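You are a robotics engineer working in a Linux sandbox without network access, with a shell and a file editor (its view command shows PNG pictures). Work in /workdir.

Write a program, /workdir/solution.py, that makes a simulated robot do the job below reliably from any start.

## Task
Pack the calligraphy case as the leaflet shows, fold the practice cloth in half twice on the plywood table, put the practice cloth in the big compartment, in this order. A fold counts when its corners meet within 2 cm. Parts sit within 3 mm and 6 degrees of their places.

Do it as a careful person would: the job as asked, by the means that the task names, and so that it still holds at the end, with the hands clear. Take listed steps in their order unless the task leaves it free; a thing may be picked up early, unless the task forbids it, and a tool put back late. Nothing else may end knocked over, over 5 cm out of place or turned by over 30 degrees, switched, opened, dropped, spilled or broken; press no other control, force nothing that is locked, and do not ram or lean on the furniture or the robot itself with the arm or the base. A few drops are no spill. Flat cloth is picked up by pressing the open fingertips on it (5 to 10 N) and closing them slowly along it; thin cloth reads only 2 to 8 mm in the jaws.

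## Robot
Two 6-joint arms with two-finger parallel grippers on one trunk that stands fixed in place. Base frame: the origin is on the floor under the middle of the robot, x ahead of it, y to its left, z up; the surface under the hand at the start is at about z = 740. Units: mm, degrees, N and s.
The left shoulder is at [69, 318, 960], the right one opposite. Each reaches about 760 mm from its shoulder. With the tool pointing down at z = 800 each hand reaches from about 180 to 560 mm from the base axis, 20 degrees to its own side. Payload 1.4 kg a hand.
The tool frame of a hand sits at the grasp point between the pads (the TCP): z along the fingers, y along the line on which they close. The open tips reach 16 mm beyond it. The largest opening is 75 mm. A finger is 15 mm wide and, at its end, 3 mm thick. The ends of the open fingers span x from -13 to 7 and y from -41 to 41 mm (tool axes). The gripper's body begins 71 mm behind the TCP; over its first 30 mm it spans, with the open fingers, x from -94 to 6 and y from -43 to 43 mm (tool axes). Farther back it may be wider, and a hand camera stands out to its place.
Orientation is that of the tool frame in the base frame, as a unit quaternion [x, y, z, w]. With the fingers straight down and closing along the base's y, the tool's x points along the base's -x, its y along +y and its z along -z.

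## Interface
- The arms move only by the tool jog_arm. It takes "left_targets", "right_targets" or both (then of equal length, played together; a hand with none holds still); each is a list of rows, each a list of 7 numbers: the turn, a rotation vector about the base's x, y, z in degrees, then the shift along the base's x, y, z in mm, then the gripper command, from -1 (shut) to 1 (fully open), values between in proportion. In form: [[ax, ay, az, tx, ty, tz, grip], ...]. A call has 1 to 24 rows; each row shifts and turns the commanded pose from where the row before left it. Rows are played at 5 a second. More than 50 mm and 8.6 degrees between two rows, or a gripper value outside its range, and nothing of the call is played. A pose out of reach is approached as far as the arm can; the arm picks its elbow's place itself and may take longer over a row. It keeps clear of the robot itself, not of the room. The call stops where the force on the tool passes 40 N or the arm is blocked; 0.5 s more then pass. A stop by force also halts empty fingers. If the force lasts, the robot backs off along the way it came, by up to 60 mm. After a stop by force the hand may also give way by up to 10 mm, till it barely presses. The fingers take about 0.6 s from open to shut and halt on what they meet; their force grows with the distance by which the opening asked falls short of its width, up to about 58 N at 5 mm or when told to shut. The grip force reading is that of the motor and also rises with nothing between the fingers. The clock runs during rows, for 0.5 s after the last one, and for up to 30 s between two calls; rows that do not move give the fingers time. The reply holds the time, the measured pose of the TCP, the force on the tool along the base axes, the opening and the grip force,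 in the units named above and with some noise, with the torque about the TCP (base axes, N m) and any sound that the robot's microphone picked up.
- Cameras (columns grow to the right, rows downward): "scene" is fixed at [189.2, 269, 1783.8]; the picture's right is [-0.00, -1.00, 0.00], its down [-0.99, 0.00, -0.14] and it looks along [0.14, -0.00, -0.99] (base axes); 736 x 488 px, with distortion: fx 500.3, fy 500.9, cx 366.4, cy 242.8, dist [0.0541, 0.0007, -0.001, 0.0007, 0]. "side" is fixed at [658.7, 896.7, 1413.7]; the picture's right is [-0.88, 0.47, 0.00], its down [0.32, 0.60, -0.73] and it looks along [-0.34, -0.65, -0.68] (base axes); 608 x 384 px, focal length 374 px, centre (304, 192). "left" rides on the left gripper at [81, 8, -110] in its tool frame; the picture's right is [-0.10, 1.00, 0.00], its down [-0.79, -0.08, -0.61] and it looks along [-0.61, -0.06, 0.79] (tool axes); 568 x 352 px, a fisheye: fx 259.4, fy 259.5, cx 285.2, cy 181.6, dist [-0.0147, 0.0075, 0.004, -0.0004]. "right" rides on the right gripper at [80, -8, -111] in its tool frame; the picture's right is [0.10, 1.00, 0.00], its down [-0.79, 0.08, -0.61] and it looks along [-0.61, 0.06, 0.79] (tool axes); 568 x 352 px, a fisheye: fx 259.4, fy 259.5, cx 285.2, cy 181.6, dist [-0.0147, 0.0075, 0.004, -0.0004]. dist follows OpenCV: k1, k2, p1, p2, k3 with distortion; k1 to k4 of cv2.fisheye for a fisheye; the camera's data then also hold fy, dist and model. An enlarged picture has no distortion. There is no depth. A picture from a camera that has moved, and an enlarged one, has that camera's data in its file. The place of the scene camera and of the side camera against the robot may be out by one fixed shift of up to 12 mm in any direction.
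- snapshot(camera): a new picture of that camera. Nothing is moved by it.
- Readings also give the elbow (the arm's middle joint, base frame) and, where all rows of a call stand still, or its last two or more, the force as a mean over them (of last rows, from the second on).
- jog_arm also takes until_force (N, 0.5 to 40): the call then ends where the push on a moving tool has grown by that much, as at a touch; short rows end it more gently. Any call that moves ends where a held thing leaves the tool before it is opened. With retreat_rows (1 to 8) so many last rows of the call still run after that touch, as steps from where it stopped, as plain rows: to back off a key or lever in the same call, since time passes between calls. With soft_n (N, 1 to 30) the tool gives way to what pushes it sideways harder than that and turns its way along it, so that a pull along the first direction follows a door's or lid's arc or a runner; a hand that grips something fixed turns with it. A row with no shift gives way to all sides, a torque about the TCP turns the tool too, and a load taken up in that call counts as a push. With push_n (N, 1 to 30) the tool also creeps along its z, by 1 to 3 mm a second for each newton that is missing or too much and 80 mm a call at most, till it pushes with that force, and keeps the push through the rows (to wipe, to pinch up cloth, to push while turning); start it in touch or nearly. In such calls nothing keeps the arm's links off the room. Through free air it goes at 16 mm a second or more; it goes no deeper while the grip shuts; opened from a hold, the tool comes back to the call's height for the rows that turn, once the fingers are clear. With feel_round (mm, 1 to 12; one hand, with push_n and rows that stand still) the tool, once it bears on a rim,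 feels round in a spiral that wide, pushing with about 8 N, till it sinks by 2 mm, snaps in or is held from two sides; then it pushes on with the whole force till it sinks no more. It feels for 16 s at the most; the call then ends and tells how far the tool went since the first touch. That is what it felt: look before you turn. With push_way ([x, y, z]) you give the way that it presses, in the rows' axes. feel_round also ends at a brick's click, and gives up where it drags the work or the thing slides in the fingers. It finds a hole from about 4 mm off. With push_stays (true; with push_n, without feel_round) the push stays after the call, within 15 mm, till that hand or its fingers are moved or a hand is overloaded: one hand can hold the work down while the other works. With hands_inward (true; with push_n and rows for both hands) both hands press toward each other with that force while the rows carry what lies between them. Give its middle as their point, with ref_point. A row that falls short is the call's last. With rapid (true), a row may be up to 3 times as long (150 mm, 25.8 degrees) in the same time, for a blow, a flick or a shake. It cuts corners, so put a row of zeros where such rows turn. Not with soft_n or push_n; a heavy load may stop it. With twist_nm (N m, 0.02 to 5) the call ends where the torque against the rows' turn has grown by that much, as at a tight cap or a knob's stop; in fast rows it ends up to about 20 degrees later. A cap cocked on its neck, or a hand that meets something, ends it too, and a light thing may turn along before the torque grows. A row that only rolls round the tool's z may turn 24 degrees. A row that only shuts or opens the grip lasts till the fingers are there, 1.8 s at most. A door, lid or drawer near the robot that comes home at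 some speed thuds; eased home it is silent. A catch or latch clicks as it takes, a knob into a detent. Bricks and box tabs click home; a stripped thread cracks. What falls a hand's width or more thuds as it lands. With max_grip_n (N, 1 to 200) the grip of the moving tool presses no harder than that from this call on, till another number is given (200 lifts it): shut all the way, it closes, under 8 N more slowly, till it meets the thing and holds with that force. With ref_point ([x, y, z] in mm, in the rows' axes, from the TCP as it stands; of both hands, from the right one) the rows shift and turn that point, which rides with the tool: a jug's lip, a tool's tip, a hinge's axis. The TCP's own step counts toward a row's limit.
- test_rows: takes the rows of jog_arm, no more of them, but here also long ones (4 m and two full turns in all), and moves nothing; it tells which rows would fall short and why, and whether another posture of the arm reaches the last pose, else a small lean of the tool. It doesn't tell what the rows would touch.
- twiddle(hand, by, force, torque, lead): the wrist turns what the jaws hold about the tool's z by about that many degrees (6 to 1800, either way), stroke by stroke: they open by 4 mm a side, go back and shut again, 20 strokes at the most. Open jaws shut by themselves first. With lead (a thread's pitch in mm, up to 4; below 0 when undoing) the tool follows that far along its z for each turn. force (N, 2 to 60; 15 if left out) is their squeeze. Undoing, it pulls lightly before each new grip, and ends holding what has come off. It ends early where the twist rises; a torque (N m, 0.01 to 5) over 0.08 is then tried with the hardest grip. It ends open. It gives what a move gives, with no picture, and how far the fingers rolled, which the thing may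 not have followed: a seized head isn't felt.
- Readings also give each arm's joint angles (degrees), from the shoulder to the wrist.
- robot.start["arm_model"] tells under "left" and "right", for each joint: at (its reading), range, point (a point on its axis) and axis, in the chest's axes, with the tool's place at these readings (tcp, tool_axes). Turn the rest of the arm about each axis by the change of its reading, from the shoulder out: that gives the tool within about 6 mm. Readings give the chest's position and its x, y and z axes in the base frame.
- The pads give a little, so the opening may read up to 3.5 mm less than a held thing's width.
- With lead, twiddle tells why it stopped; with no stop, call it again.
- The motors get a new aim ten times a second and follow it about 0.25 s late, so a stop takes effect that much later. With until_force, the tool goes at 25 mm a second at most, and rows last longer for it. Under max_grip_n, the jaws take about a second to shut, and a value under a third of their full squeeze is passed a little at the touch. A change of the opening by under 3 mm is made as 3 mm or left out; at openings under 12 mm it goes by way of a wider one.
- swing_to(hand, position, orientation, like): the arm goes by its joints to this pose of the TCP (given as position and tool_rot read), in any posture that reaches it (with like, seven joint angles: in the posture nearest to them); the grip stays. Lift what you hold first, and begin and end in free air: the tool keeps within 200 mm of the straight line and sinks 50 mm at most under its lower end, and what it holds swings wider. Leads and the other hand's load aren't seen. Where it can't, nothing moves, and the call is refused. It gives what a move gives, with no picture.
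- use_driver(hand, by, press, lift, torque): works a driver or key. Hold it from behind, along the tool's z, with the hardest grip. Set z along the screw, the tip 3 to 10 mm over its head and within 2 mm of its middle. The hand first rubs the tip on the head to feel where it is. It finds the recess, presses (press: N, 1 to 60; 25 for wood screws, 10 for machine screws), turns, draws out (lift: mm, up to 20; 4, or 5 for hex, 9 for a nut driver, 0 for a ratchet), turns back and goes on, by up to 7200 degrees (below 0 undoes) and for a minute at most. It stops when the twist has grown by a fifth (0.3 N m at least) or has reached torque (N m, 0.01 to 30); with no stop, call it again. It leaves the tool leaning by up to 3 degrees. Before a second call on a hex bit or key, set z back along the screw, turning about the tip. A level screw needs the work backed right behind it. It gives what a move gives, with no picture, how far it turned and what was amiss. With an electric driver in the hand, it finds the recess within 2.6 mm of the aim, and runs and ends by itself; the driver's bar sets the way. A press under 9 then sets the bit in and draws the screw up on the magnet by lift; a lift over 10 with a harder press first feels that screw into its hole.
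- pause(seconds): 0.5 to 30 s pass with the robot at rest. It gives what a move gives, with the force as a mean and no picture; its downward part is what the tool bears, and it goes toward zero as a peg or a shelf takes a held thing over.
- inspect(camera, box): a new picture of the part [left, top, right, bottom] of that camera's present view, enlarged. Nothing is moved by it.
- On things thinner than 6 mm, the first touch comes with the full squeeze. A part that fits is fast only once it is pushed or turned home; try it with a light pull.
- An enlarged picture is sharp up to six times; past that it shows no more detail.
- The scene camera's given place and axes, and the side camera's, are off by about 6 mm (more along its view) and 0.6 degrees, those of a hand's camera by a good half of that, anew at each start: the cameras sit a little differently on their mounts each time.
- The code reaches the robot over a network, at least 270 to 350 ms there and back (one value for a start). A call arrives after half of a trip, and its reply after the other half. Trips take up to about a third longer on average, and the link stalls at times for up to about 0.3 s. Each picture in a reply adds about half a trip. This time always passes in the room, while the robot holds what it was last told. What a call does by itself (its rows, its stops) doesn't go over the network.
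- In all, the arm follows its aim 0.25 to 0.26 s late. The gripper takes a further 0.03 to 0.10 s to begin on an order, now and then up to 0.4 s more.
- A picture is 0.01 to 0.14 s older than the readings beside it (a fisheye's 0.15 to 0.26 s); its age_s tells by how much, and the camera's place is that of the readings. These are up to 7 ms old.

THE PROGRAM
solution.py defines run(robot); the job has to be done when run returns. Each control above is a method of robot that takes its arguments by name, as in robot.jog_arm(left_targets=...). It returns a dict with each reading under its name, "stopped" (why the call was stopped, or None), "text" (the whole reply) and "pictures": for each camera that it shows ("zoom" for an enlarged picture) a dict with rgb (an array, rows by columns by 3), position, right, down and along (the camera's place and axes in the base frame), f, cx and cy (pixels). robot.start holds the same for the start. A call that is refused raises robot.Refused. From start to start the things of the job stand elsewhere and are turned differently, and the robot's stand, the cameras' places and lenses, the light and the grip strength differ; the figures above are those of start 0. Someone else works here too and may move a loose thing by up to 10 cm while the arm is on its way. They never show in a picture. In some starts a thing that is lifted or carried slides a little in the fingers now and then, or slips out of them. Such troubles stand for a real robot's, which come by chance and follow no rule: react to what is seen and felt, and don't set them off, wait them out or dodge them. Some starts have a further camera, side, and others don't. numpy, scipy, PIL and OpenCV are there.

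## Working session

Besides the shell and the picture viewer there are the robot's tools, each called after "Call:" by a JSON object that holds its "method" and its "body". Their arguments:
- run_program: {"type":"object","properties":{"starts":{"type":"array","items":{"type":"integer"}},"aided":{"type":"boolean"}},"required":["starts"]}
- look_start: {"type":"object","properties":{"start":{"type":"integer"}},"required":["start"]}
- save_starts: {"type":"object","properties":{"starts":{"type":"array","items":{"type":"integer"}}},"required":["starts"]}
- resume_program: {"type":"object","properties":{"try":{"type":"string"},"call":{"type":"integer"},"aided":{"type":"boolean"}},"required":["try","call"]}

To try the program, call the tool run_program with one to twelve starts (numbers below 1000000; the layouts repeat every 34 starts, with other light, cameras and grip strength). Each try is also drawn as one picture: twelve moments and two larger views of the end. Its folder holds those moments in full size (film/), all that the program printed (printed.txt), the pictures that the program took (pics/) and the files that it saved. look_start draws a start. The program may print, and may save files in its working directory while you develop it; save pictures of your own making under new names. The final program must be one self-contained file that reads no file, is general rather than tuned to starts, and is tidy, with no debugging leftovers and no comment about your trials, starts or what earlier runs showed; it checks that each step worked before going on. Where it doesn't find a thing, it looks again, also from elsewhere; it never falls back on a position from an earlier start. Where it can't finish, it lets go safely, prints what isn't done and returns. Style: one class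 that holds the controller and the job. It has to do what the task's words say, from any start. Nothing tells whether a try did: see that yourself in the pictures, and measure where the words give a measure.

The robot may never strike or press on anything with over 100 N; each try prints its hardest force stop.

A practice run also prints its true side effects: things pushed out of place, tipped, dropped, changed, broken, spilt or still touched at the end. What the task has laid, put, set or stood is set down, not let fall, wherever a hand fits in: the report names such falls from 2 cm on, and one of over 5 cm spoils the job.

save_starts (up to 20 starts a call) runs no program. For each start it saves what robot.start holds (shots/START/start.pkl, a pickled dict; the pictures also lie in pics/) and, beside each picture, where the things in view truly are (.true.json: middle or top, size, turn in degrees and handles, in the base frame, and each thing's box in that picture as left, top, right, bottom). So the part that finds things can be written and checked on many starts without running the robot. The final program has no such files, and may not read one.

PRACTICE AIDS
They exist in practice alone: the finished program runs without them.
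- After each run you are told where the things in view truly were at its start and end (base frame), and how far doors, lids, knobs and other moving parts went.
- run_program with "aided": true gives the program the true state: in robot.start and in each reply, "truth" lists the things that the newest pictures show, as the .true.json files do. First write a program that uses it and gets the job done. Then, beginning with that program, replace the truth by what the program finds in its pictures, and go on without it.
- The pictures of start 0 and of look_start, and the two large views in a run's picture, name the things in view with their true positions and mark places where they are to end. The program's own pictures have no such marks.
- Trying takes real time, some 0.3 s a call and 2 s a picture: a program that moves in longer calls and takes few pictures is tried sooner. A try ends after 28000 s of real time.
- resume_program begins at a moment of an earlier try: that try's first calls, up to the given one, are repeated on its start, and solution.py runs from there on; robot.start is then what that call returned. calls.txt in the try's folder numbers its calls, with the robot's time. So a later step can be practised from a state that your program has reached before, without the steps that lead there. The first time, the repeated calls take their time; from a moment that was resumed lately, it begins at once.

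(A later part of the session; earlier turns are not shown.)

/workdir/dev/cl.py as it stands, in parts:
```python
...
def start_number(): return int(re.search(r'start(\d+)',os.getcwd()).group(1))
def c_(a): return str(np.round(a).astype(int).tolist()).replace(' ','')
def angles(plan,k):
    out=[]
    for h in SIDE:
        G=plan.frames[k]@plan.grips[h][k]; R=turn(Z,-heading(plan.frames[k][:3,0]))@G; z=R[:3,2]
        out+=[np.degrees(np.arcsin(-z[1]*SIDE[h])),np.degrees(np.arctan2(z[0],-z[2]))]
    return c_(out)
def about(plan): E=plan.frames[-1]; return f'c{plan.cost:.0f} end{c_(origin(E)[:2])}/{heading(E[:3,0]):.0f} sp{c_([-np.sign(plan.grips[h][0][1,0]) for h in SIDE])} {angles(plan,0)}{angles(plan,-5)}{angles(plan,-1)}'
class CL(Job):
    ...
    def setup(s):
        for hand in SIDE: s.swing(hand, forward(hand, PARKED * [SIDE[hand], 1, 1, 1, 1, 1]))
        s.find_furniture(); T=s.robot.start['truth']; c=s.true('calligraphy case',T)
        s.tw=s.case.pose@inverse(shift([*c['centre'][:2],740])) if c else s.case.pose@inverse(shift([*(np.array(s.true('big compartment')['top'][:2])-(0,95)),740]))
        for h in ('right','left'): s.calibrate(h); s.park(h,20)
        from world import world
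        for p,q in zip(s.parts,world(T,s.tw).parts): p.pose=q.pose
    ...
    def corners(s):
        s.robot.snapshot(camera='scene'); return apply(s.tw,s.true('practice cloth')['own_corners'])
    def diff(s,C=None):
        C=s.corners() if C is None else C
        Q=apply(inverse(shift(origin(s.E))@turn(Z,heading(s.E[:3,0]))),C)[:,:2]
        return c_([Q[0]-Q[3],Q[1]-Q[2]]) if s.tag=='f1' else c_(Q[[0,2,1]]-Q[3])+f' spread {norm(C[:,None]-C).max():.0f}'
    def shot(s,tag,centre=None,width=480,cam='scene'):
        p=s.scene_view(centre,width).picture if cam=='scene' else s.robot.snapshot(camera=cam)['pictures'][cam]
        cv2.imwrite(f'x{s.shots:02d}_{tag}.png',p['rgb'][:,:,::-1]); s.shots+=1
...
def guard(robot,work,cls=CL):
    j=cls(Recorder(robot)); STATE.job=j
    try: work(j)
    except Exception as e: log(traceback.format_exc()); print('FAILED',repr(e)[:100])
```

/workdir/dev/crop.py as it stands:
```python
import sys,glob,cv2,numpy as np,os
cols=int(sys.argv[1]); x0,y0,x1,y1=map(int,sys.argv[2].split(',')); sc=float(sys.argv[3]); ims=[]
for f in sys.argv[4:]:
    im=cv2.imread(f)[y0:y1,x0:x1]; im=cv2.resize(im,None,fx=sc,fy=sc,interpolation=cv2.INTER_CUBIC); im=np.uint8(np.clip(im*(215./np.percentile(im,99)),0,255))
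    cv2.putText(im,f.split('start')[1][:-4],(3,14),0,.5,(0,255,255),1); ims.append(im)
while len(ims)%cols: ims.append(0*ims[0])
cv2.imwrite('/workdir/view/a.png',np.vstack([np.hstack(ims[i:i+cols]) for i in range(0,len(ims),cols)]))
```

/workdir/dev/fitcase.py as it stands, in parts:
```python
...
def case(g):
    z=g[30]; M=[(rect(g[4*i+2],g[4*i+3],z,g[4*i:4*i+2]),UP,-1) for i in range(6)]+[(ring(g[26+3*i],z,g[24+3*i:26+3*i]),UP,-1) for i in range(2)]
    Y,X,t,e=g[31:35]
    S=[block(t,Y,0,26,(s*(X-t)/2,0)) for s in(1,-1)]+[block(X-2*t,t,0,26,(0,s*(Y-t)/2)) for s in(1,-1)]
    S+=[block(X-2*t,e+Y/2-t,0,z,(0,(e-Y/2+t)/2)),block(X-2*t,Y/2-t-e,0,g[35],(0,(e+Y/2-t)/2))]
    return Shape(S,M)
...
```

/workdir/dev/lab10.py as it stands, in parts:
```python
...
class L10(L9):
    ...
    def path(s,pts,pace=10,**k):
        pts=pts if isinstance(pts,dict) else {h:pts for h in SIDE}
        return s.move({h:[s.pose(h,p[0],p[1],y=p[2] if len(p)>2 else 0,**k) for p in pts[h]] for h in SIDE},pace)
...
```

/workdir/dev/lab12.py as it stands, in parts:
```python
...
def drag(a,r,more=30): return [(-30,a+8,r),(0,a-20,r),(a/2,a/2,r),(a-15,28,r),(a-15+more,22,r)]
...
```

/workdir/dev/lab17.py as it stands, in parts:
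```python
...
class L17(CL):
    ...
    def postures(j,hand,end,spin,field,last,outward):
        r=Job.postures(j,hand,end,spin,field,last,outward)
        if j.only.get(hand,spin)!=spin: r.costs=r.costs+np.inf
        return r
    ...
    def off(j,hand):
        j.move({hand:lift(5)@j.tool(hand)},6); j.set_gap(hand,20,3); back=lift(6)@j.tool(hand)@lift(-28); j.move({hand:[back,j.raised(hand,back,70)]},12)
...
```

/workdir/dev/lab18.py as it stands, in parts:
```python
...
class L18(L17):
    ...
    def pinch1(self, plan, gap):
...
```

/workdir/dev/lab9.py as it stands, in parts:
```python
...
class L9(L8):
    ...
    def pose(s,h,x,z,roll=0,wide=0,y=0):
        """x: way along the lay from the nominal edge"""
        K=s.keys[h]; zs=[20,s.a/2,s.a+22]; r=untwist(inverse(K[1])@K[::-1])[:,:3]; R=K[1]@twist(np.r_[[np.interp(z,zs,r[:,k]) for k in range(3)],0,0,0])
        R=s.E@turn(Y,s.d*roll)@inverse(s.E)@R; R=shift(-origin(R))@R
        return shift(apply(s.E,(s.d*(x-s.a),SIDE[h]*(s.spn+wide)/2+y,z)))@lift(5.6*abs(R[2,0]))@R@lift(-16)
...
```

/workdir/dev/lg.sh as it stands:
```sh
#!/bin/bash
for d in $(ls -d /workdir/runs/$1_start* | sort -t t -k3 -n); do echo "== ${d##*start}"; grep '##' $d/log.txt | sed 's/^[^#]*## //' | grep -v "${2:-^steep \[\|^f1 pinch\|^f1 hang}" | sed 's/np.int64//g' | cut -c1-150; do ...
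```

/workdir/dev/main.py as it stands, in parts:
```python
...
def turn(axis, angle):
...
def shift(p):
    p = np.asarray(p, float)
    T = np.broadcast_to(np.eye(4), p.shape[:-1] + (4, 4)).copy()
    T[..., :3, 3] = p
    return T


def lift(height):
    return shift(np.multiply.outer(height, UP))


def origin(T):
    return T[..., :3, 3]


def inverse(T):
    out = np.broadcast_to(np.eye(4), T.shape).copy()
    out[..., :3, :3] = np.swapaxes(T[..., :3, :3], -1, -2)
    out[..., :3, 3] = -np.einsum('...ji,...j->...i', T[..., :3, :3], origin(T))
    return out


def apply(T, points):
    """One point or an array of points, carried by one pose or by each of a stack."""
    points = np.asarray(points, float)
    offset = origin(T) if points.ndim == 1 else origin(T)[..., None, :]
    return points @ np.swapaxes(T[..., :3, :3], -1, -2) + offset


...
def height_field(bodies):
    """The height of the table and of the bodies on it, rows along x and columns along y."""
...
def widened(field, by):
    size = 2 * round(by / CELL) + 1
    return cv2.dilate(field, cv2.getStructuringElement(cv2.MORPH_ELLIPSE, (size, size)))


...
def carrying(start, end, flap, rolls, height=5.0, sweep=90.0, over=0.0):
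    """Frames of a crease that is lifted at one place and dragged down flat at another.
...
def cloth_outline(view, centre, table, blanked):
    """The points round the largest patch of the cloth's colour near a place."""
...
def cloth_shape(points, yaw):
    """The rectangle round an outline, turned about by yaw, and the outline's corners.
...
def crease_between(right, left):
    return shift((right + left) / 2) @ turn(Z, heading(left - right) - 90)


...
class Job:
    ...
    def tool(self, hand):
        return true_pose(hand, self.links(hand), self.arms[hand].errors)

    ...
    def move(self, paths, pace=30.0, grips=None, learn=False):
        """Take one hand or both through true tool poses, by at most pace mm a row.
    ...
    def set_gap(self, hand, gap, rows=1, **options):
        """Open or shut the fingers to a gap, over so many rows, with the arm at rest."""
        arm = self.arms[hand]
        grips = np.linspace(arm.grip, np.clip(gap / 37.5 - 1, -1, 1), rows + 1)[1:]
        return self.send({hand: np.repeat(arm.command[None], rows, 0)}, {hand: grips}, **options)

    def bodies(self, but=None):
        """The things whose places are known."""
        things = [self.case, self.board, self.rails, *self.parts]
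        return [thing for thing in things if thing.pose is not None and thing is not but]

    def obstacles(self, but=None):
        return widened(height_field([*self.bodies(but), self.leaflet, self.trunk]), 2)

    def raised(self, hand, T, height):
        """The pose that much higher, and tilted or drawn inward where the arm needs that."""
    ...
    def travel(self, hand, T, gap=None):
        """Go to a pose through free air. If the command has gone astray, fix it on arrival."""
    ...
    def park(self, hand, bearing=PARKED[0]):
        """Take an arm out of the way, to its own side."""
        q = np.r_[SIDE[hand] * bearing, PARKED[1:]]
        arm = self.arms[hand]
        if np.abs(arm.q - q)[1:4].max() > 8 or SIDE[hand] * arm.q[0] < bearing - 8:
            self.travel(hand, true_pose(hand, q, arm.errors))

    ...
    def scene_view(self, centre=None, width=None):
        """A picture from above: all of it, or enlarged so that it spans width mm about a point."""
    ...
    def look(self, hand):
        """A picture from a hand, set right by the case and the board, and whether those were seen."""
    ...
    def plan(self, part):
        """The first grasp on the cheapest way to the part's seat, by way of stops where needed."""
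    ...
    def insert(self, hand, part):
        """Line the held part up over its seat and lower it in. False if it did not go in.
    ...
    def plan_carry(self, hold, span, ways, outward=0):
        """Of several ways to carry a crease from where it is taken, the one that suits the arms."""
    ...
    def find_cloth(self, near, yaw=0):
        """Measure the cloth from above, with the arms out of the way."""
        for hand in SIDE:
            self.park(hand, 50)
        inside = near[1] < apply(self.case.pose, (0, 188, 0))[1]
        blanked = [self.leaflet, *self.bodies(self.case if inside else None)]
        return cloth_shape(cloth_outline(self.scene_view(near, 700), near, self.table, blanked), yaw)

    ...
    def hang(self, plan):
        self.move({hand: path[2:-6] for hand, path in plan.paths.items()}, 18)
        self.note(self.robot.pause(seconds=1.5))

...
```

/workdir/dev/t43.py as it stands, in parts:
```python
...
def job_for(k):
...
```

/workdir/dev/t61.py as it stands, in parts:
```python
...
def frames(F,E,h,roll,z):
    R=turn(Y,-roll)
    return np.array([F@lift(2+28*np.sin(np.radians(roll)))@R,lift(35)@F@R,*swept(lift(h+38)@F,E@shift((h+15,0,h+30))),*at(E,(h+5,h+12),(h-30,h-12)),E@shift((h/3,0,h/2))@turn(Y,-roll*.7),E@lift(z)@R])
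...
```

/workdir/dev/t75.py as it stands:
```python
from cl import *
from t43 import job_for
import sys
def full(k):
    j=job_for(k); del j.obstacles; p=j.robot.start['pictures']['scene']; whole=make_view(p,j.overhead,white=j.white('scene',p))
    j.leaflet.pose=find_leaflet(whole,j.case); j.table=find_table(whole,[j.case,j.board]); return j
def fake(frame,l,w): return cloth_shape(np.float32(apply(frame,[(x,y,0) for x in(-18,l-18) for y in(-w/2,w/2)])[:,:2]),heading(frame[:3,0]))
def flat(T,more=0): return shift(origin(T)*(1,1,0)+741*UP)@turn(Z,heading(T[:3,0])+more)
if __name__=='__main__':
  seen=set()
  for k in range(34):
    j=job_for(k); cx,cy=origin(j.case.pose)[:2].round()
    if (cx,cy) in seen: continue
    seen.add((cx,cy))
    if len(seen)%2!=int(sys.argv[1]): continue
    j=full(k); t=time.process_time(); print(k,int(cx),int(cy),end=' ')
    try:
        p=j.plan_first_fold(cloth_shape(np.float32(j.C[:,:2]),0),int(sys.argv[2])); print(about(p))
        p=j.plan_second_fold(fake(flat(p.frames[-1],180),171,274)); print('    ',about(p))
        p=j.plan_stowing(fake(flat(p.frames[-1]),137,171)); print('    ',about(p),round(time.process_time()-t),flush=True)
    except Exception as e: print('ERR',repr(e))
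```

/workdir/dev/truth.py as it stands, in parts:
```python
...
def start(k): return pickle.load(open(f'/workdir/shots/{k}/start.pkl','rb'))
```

View /workdir/view/a.png

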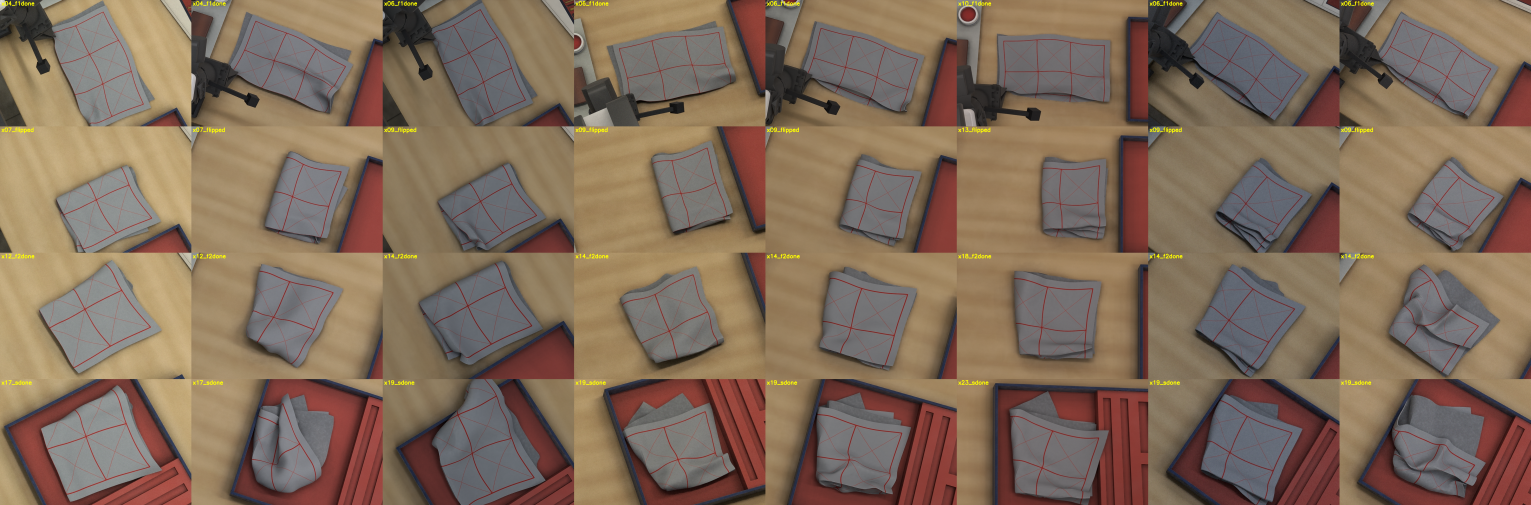

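```bash
cd /workdir; dev/lg.sh 040 'zzz' | grep aim; python dev/crop.py 4 120,40,450,250 1.15 $(for s in 139 173 207 241; do ls runs/040_start$s/x*_f2{open,shut}_left.png runs/040_start$s/x*_f2{open,shut}_right.png; done)
```

```text
  aim e-23.5/-21.7 x-2.0(0.62) e-30.0/-34.7 x-2.0(0.37)
  aim e-25.0/-22.7 x-1.5(0.65) e-30.0/-32.2 x-0.5(0.29)
  aim e-22.5/-20.2 x1.0(0.63) e-30.0/-33.7 x0.5(0.31)
  aim e-22.0/-19.7 x-1.5(0.46) e-30.0/-34.7 x1.0(0.30)
  aim e-23.5/-21.2 x-1.5(0.47) e-30.0/-32.2 x0.0(0.31)
  aim e-19.5/-17.2 x-0.5(0.56) e-30.0/-35.7 x-3.0(0.35)
  aim e-23.0/-20.2 x-1.0(0.59) e-30.0/-32.2 x1.0(0.39)
  aim e-20.0/-17.7 x-1.0(0.73) e-30.0/-32.2 x-1.0(0.37)
```

View /workdir/view/a.png

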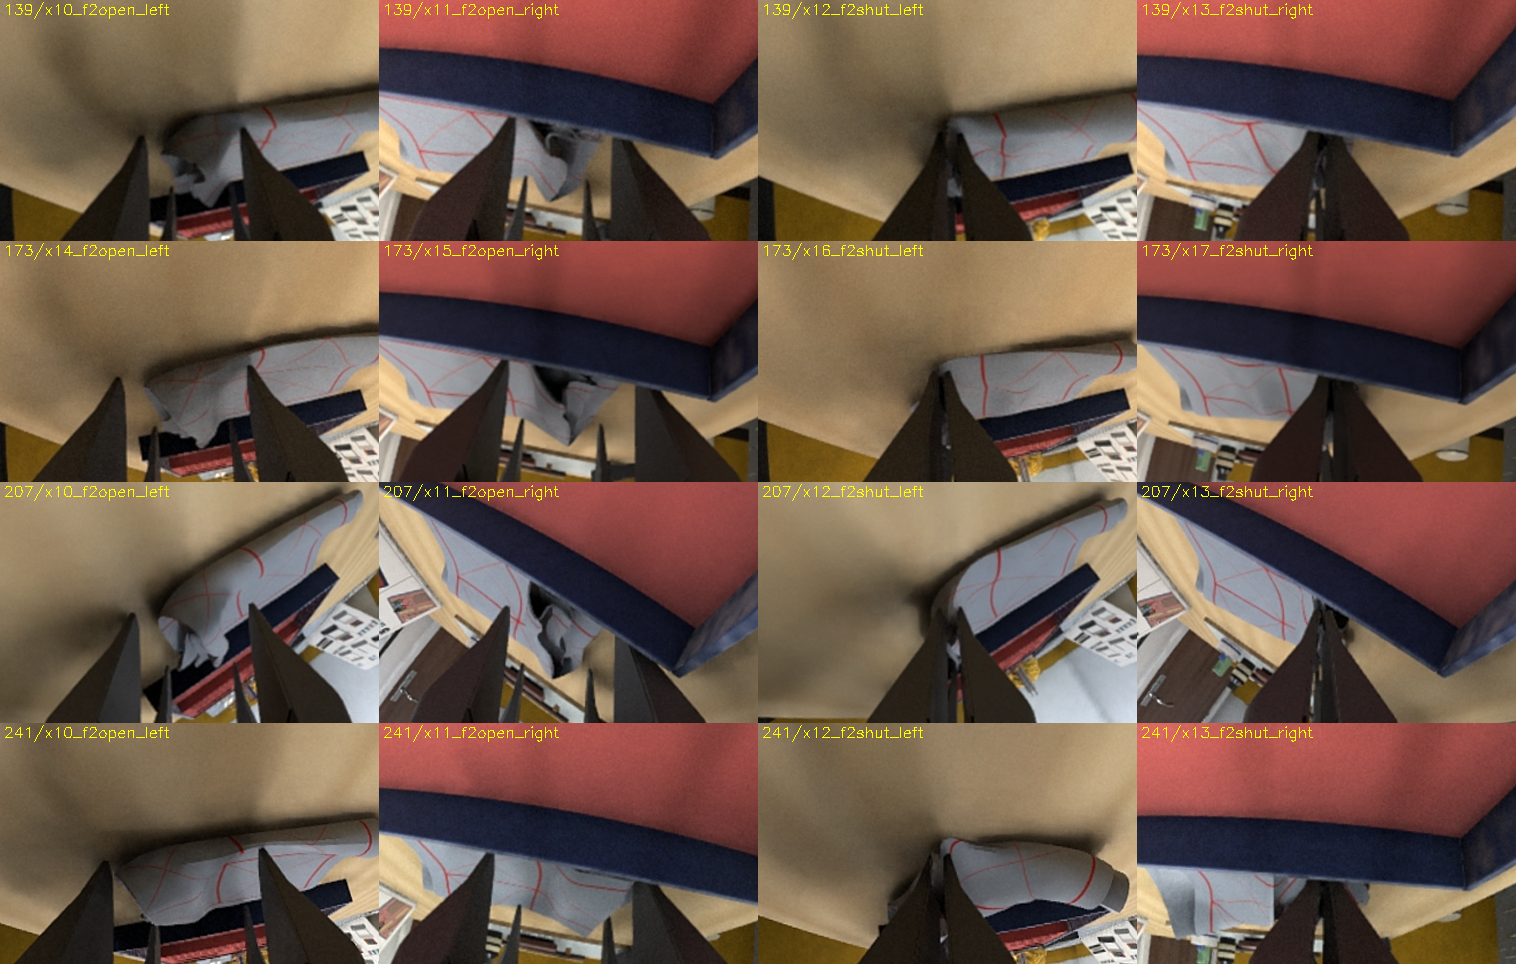

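```bash
cd /workdir; grep -h '## f1\|## *c[0-9]' runs/038_start*/log.txt | cut -c1-130 | head -8; cat > dev/t84.py <<'E'
from t75 import *
import collections
d=collections.defaultdict(list)
for k in range(34):
    j=job_for(k); d[tuple(origin(j.case.pose)[:2].round().astype(int).tolist())].append(k)
for k in sorted(d): print(k,d[k])
E
cd dev; python t84.py
```

```text
[ 37    53] ## c92 end[401,-9]/-66 sp[1,1] [5,0,10,0][-5,-5,10,-40][-10,5,20,-20]
[ 58    99] ## f1 aim x-9.0(0.57) x1.5(0.39) x1.5(0.56) x0.5(0.38)
[ 37    54] ## c86 end[451,92]/-66 sp[1,1] [10,0,15,0][-10,-15,30,-35][-15,-5,35,-25]
[ 56    98] ## f1 aim x-5.5(0.72) x-1.0(0.46) x0.0(0.68) x1.0(0.42)
[ 37    53] ## c114 end[495,78]/-74 sp[1,1] [0,0,35,0][-20,-15,30,-35][-35,-10,35,-25]
[ 66   110] ## f1 aim x22.0(0.44) x-1.0(0.31) x-24.0(0.62) x-1.5(0.33) x0.5(0.64) x-1.5(0.27)
[ 37    57] ## c70 end[405,93]/-66 sp[1,1] [15,0,10,0][0,-15,20,-40][0,-5,20,-30]
[ 57   102] ## f1 aim x-9.5(0.56) x1.5(0.34) x2.0(0.55) x-2.0(0.30)
(348, -290) [9, 18]
(348, -240) [11, 17, 23, 25, 28]
(348, -190) [6, 19]
(348, -140) [22]
(348, -90) [7]
(398, -290) [1]
(398, -240) [21]
(398, -190) [2, 3, 4, 8, 14, 20, 26, 27, 33]
(398, -140) [0, 13, 15, 30]
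(398, -90) [29]
(448, -240) [32]
(448, -190) [10, 12, 24]
(448, -140) [5, 31]
(498, -190) [16]
```

```bash
cd /workdir
cat > dev/lab19.py <<'E'
from lab18 import *
class L19(L18):
    def first(j,span,xs,gap):
        j.tag='f1'; c=j.find_cloth(origin(j.case.pose)+(16,359,0)); hold=crease_between(*c.corners.mean(0))@shift((0,-6,0)); cx,cy=origin(j.case.pose)[:2]; j.only={'left':90,'right':-90}
        j.plan=plan=j.plan_carry(hold,span,[carrying(hold,shift((xs,cy+364,741)),176-gap/2,(0,40))]); j.only={}; j.E=flat(plan.frames[-1]); log('## gap',gap,about(plan))
        j.pinch1(plan,gap); j.hang(plan); H=j.corners(); t=c_(apply(j.tool('left'),16*UP)[2]-H[:,2]); j.lay(plan); log('##   hang',t,'laid',j.diff()); j.span=span
    def field(j): return np.maximum(j.obstacles(),widened(height_field([j.trunk]),12))
    def solo(j,hand,frames,spins=(90,-90),last0=None):
        field=j.field(); best=Record(cost=np.inf)
        for spin in spins:
            p=Record(cost=0,poses=[],angles=[],spin=spin); last=last0
            for F in frames:
                o=j.postures(hand,F,spin,field,last,0)
                if not len(o.costs): p.cost=np.inf; break
                k=o.costs.argmin(); last=o.angles[k]; p.poses.append(o.poses[k]); p.angles.append(last); p.cost+=o.costs[k]
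            if p.cost<best.cost: best=p
        if not np.isfinite(best.cost): raise RuntimeError('no solo')
        return best
    def flip_plan(j,hand,roll,more,back):
        s=SIDE[hand]; F=[j.E@shift((-back*(th/180)**2,-s*more*(th/180)**2,9))@turn(Y,-roll)@turn(Z,-s*th)@shift((0,s*(j.span/2-10*np.sin(np.radians(th))),0)) for th in (10,30,50,70,90,110,130,150,170,180)]
        return j.solo(hand,F,(90*s,),(0,0))
    def flip(j,hand,roll,more,back):
        other='left' if hand=='right' else 'right'
        j.tag='f2'; j.off(other); j.park(other,30); j.shot('f1done',origin(j.E)+(70,0,0),460)
        P=j.flip_plan(hand,roll,more,back).poses; j.move({hand:P[:-1]},12); j.move({hand:P[-1]},5); j.off(hand)
        for h in SIDE: j.park(h,50)
        j.shot('flipped',origin(j.E)+(70,-40*SIDE[hand],0),400); log('##   flipped',hand,j.diff())
    def find_roll(j,hand,near):
        pts=cloth_outline(j.scene_view(near,600),near,j.table,[j.leaflet,*j.bodies()]); c=cloth_shape(pts,0); F=c.frame@turn(Z,-90*SIDE[hand]); Q=apply(inverse(F),np.c_[pts,0*pts[:,0]+741])
        near=[Q[np.abs(Q[:,1]-y)<10,0].min() for y in (-40,40)]; log('##   size',c_(c.size),c_(near))
        return F@crease_between(np.array([near[0],-40,0]),np.array([near[1],40,0]))
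    def roll_plan(j,hand,S,end,mode,roll=50,gap=32,depth=10,sweep=60,over=0):
        hold=S@shift((depth,0,-.5))@turn(Y,-roll)@shift((gap/2,0,0)); start=shift((origin(hold)-origin(S))*(1,1,0))@S
        if mode=='hang':
            way=list(carrying(start,end,122,(roll,46),7,sweep,over)); way[0]=lift(20)@hold
        else:
            R=turn(Y,-roll); far=origin(inverse(end)@start)[0]
            way=[lift(15)@hold,start@shift((-15,0,mode))@R,*[end@shift((x,0,mode))@R for x in np.linspace(far-50,70,4)],end@shift((20,0,mode*.6))@R,end@shift((5,0,16))@R,end@lift(7)@R]
        p=j.solo(hand,[hold,*way]); p.S=S; p.gap=gap; p.mode=mode; p.end=end; return p
    def carry1(j,hand,p,tag):
        j.tag=tag; T=p.poses[0]; back=lambda d,u:shift(-d*p.S[:3,0]+u*UP)@T
        log('##',tag,hand,p.mode,f'c{p.cost:.0f} sp{p.spin}',c_(p.angles[0]),c_(p.angles[-1]))
        j.travel(hand,j.raised(hand,back(60,0),70),p.gap); j.look(hand)
        j.move({hand:[back(40,25),back(32,10),back(28,4)]},10,learn=True); j.move({hand:back(24,0)},4); j.shot(tag+'before',cam=hand)
        j.move({hand:T},14); j.shot(tag+'open',cam=hand); j.set_gap(hand,0,4); j.shot(tag+'shut',cam=hand)
        j.move({hand:[lift(2)@j.tool(hand),p.poses[1]]},8); g=j.arms[hand].gap
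        if p.mode=='hang':
            j.move({hand:p.poses[2:-6]},18); j.robot.pause(seconds=1.5); H=j.corners(); log('##   hang',c_(apply(j.tool(hand),16*UP)[2]-H[:,2]),j.diff(H)); j.shot(tag+'mid',origin(p.poses[-7]),500); j.move({hand:p.poses[-6:]},8)
        else:
            j.move({hand:p.poses[2:5]},10); j.shot(tag+'mid',origin(p.poses[4]),500); log('##   mid',j.diff()); j.move({hand:p.poses[5:]},10)
        j.off(hand); j.park(hand,50); j.shot(tag+'done',origin(p.end@shift((60,0,0))),340); log('##   gap',g,'free',j.diff())
    def stow_end(j,hand): return j.case.pose@shift((0,95+57*SIDE[hand],5))@turn(Z,-90*SIDE[hand])
E
cat > dev/t83.py <<'E'
from lab19 import *
from t75 import full
for k in (3,9,7,16,29):
  j=full(k); j.__class__=L19; cx,cy=origin(j.case.pose)[:2]; j.span=220
  c=cloth_shape(np.float32(j.C[:,:2]),0); hold=crease_between(*c.corners.mean(0)); j.only={'left':90,'right':-90}
  try: print(k,about(j.plan_carry(hold,220,[carrying(hold,shift((340,cy+364,741)),141,(0,40))])))
  except Exception as e: print(k,repr(e))
  j.only={}; j.E=shift((340,cy+364,741))
  for h,mode in (('left','hang'),('right','hang'),('right',55)):
    try: p=j.flip_plan(h,46,17,8); print('  flip',h,round(p.cost),c_(p.angles[::3]),end=' ')
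    except Exception as e: print('  flip',h,repr(e),end=' ')
    try: p=j.roll_plan(h,shift((400,cy+364,741))@turn(Z,-90*SIDE[h]),j.stow_end(h),mode,over=12); print(mode,round(p.cost),p.spin,c_(p.angles[0]),c_(p.angles[-7]),c_(p.angles[-1]))
    except Exception as e: print(mode,repr(e))
E
cd dev; time python t83.py
```

```text
3 RuntimeError('the arms cannot both reach the cloth')
  flip left 3 [[-10,10],[-5,0],[-5,0],[0,-5]] hang 6 90 [0,0] [0,0] [0,15]
  flip right RuntimeError('no solo') hang 8 -90 [0,0] [0,0] [0,20]
  flip right RuntimeError('no solo') 55 10 -90 [0,0] [0,0] [0,25]
9 RuntimeError('the arms cannot both reach the cloth')
  flip left 1 [[0,10],[0,0],[0,0],[0,-5]] hang 8 90 [0,0] [10,-5] [5,15]
  flip right 9 [[-20,-5],[-5,0],[-5,0],[5,-5]] hang 8 -90 [0,0] [0,0] [0,20]
  flip right 9 [[-20,-5],[-5,0],[-5,0],[5,-5]] 55 10 -90 [0,0] [0,0] [0,25]
7 RuntimeError('the arms cannot both reach the cloth')
  flip left 0 [[0,0],[0,0],[0,0],[0,-5]] hang 7 90 [0,0] [5,0] [5,15]
  flip right RuntimeError('no solo') hang 10 -90 [10,0] [5,0] [5,20]
  flip right RuntimeError('no solo') 55 11 -90 [10,0] [5,0] [0,25]
16 RuntimeError('the arms cannot both reach the cloth')
  flip left 3 [[-10,10],[-5,0],[-5,0],[-5,-5]] hang 11 90 [0,0] [15,-10] [5,15]
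  flip right RuntimeError('no solo') hang 8 -90 [0,0] [0,0] [0,20]
  flip right RuntimeError('no solo') 55 10 -90 [0,0] [5,0] [0,25]
29 RuntimeError('the arms cannot both reach the cloth')
  flip left 0 [[0,0],[0,0],[0,0],[0,-5]] hang 7 90 [0,0] [5,0] [5,15]
  flip right RuntimeError('no solo') hang 10 -90 [10,0] [5,0] [5,20]
  flip right RuntimeError('no solo') 55 11 -90 [10,0] [5,0] [0,25]
real	0m5.782s
user	0m5.433s
sys	0m0.340s
```

```bash
cd /workdir; sed -i "s/j.only={'left':90,'right':-90}/j.only={'left':90}/" dev/lab19.py dev/t83.py; cat > solution.py <<'E'
import sys; sys.path.insert(0,'/workdir/dev')
from lab19 import *
def work(j):
    j.setup(); n=start_number()//34%8; cx,cy=origin(j.case.pose)[:2]
    j.first(220,340,(69,64)[n//4]); j.flip('left',46,17,8)
    k=dict(zip(('roll','gap','depth'),((50,32,10),(50,32,22),(62,36,16),(40,40,10))[n%4])); log('##',k)
    S=j.find_roll('left',origin(j.E)+(70,-70,0))
    j.carry1('left',j.roll_plan('left',S,shift((410,cy+400,741))@turn(Z,-90),'hang',sweep=60,**k),'f2')
    S=j.find_roll('left',np.array((410,cy+340,741)))
    j.carry1('left',j.roll_plan('left',S,j.stow_end('left'),'hang',sweep=50,over=12,**k),'s')
def run(robot): guard(robot,work,L19)
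E
cd dev; python t83.py | head -2
```

```text
3 c20 end[340,174]/0 sp[1,1] [10,0,15,0][5,40,20,40][10,30,15,40]
  flip left 3 [[-10,10],[-5,0],[-5,0],[0,-5]] hang 6 90 [0,0] [0,0] [0,15]
```

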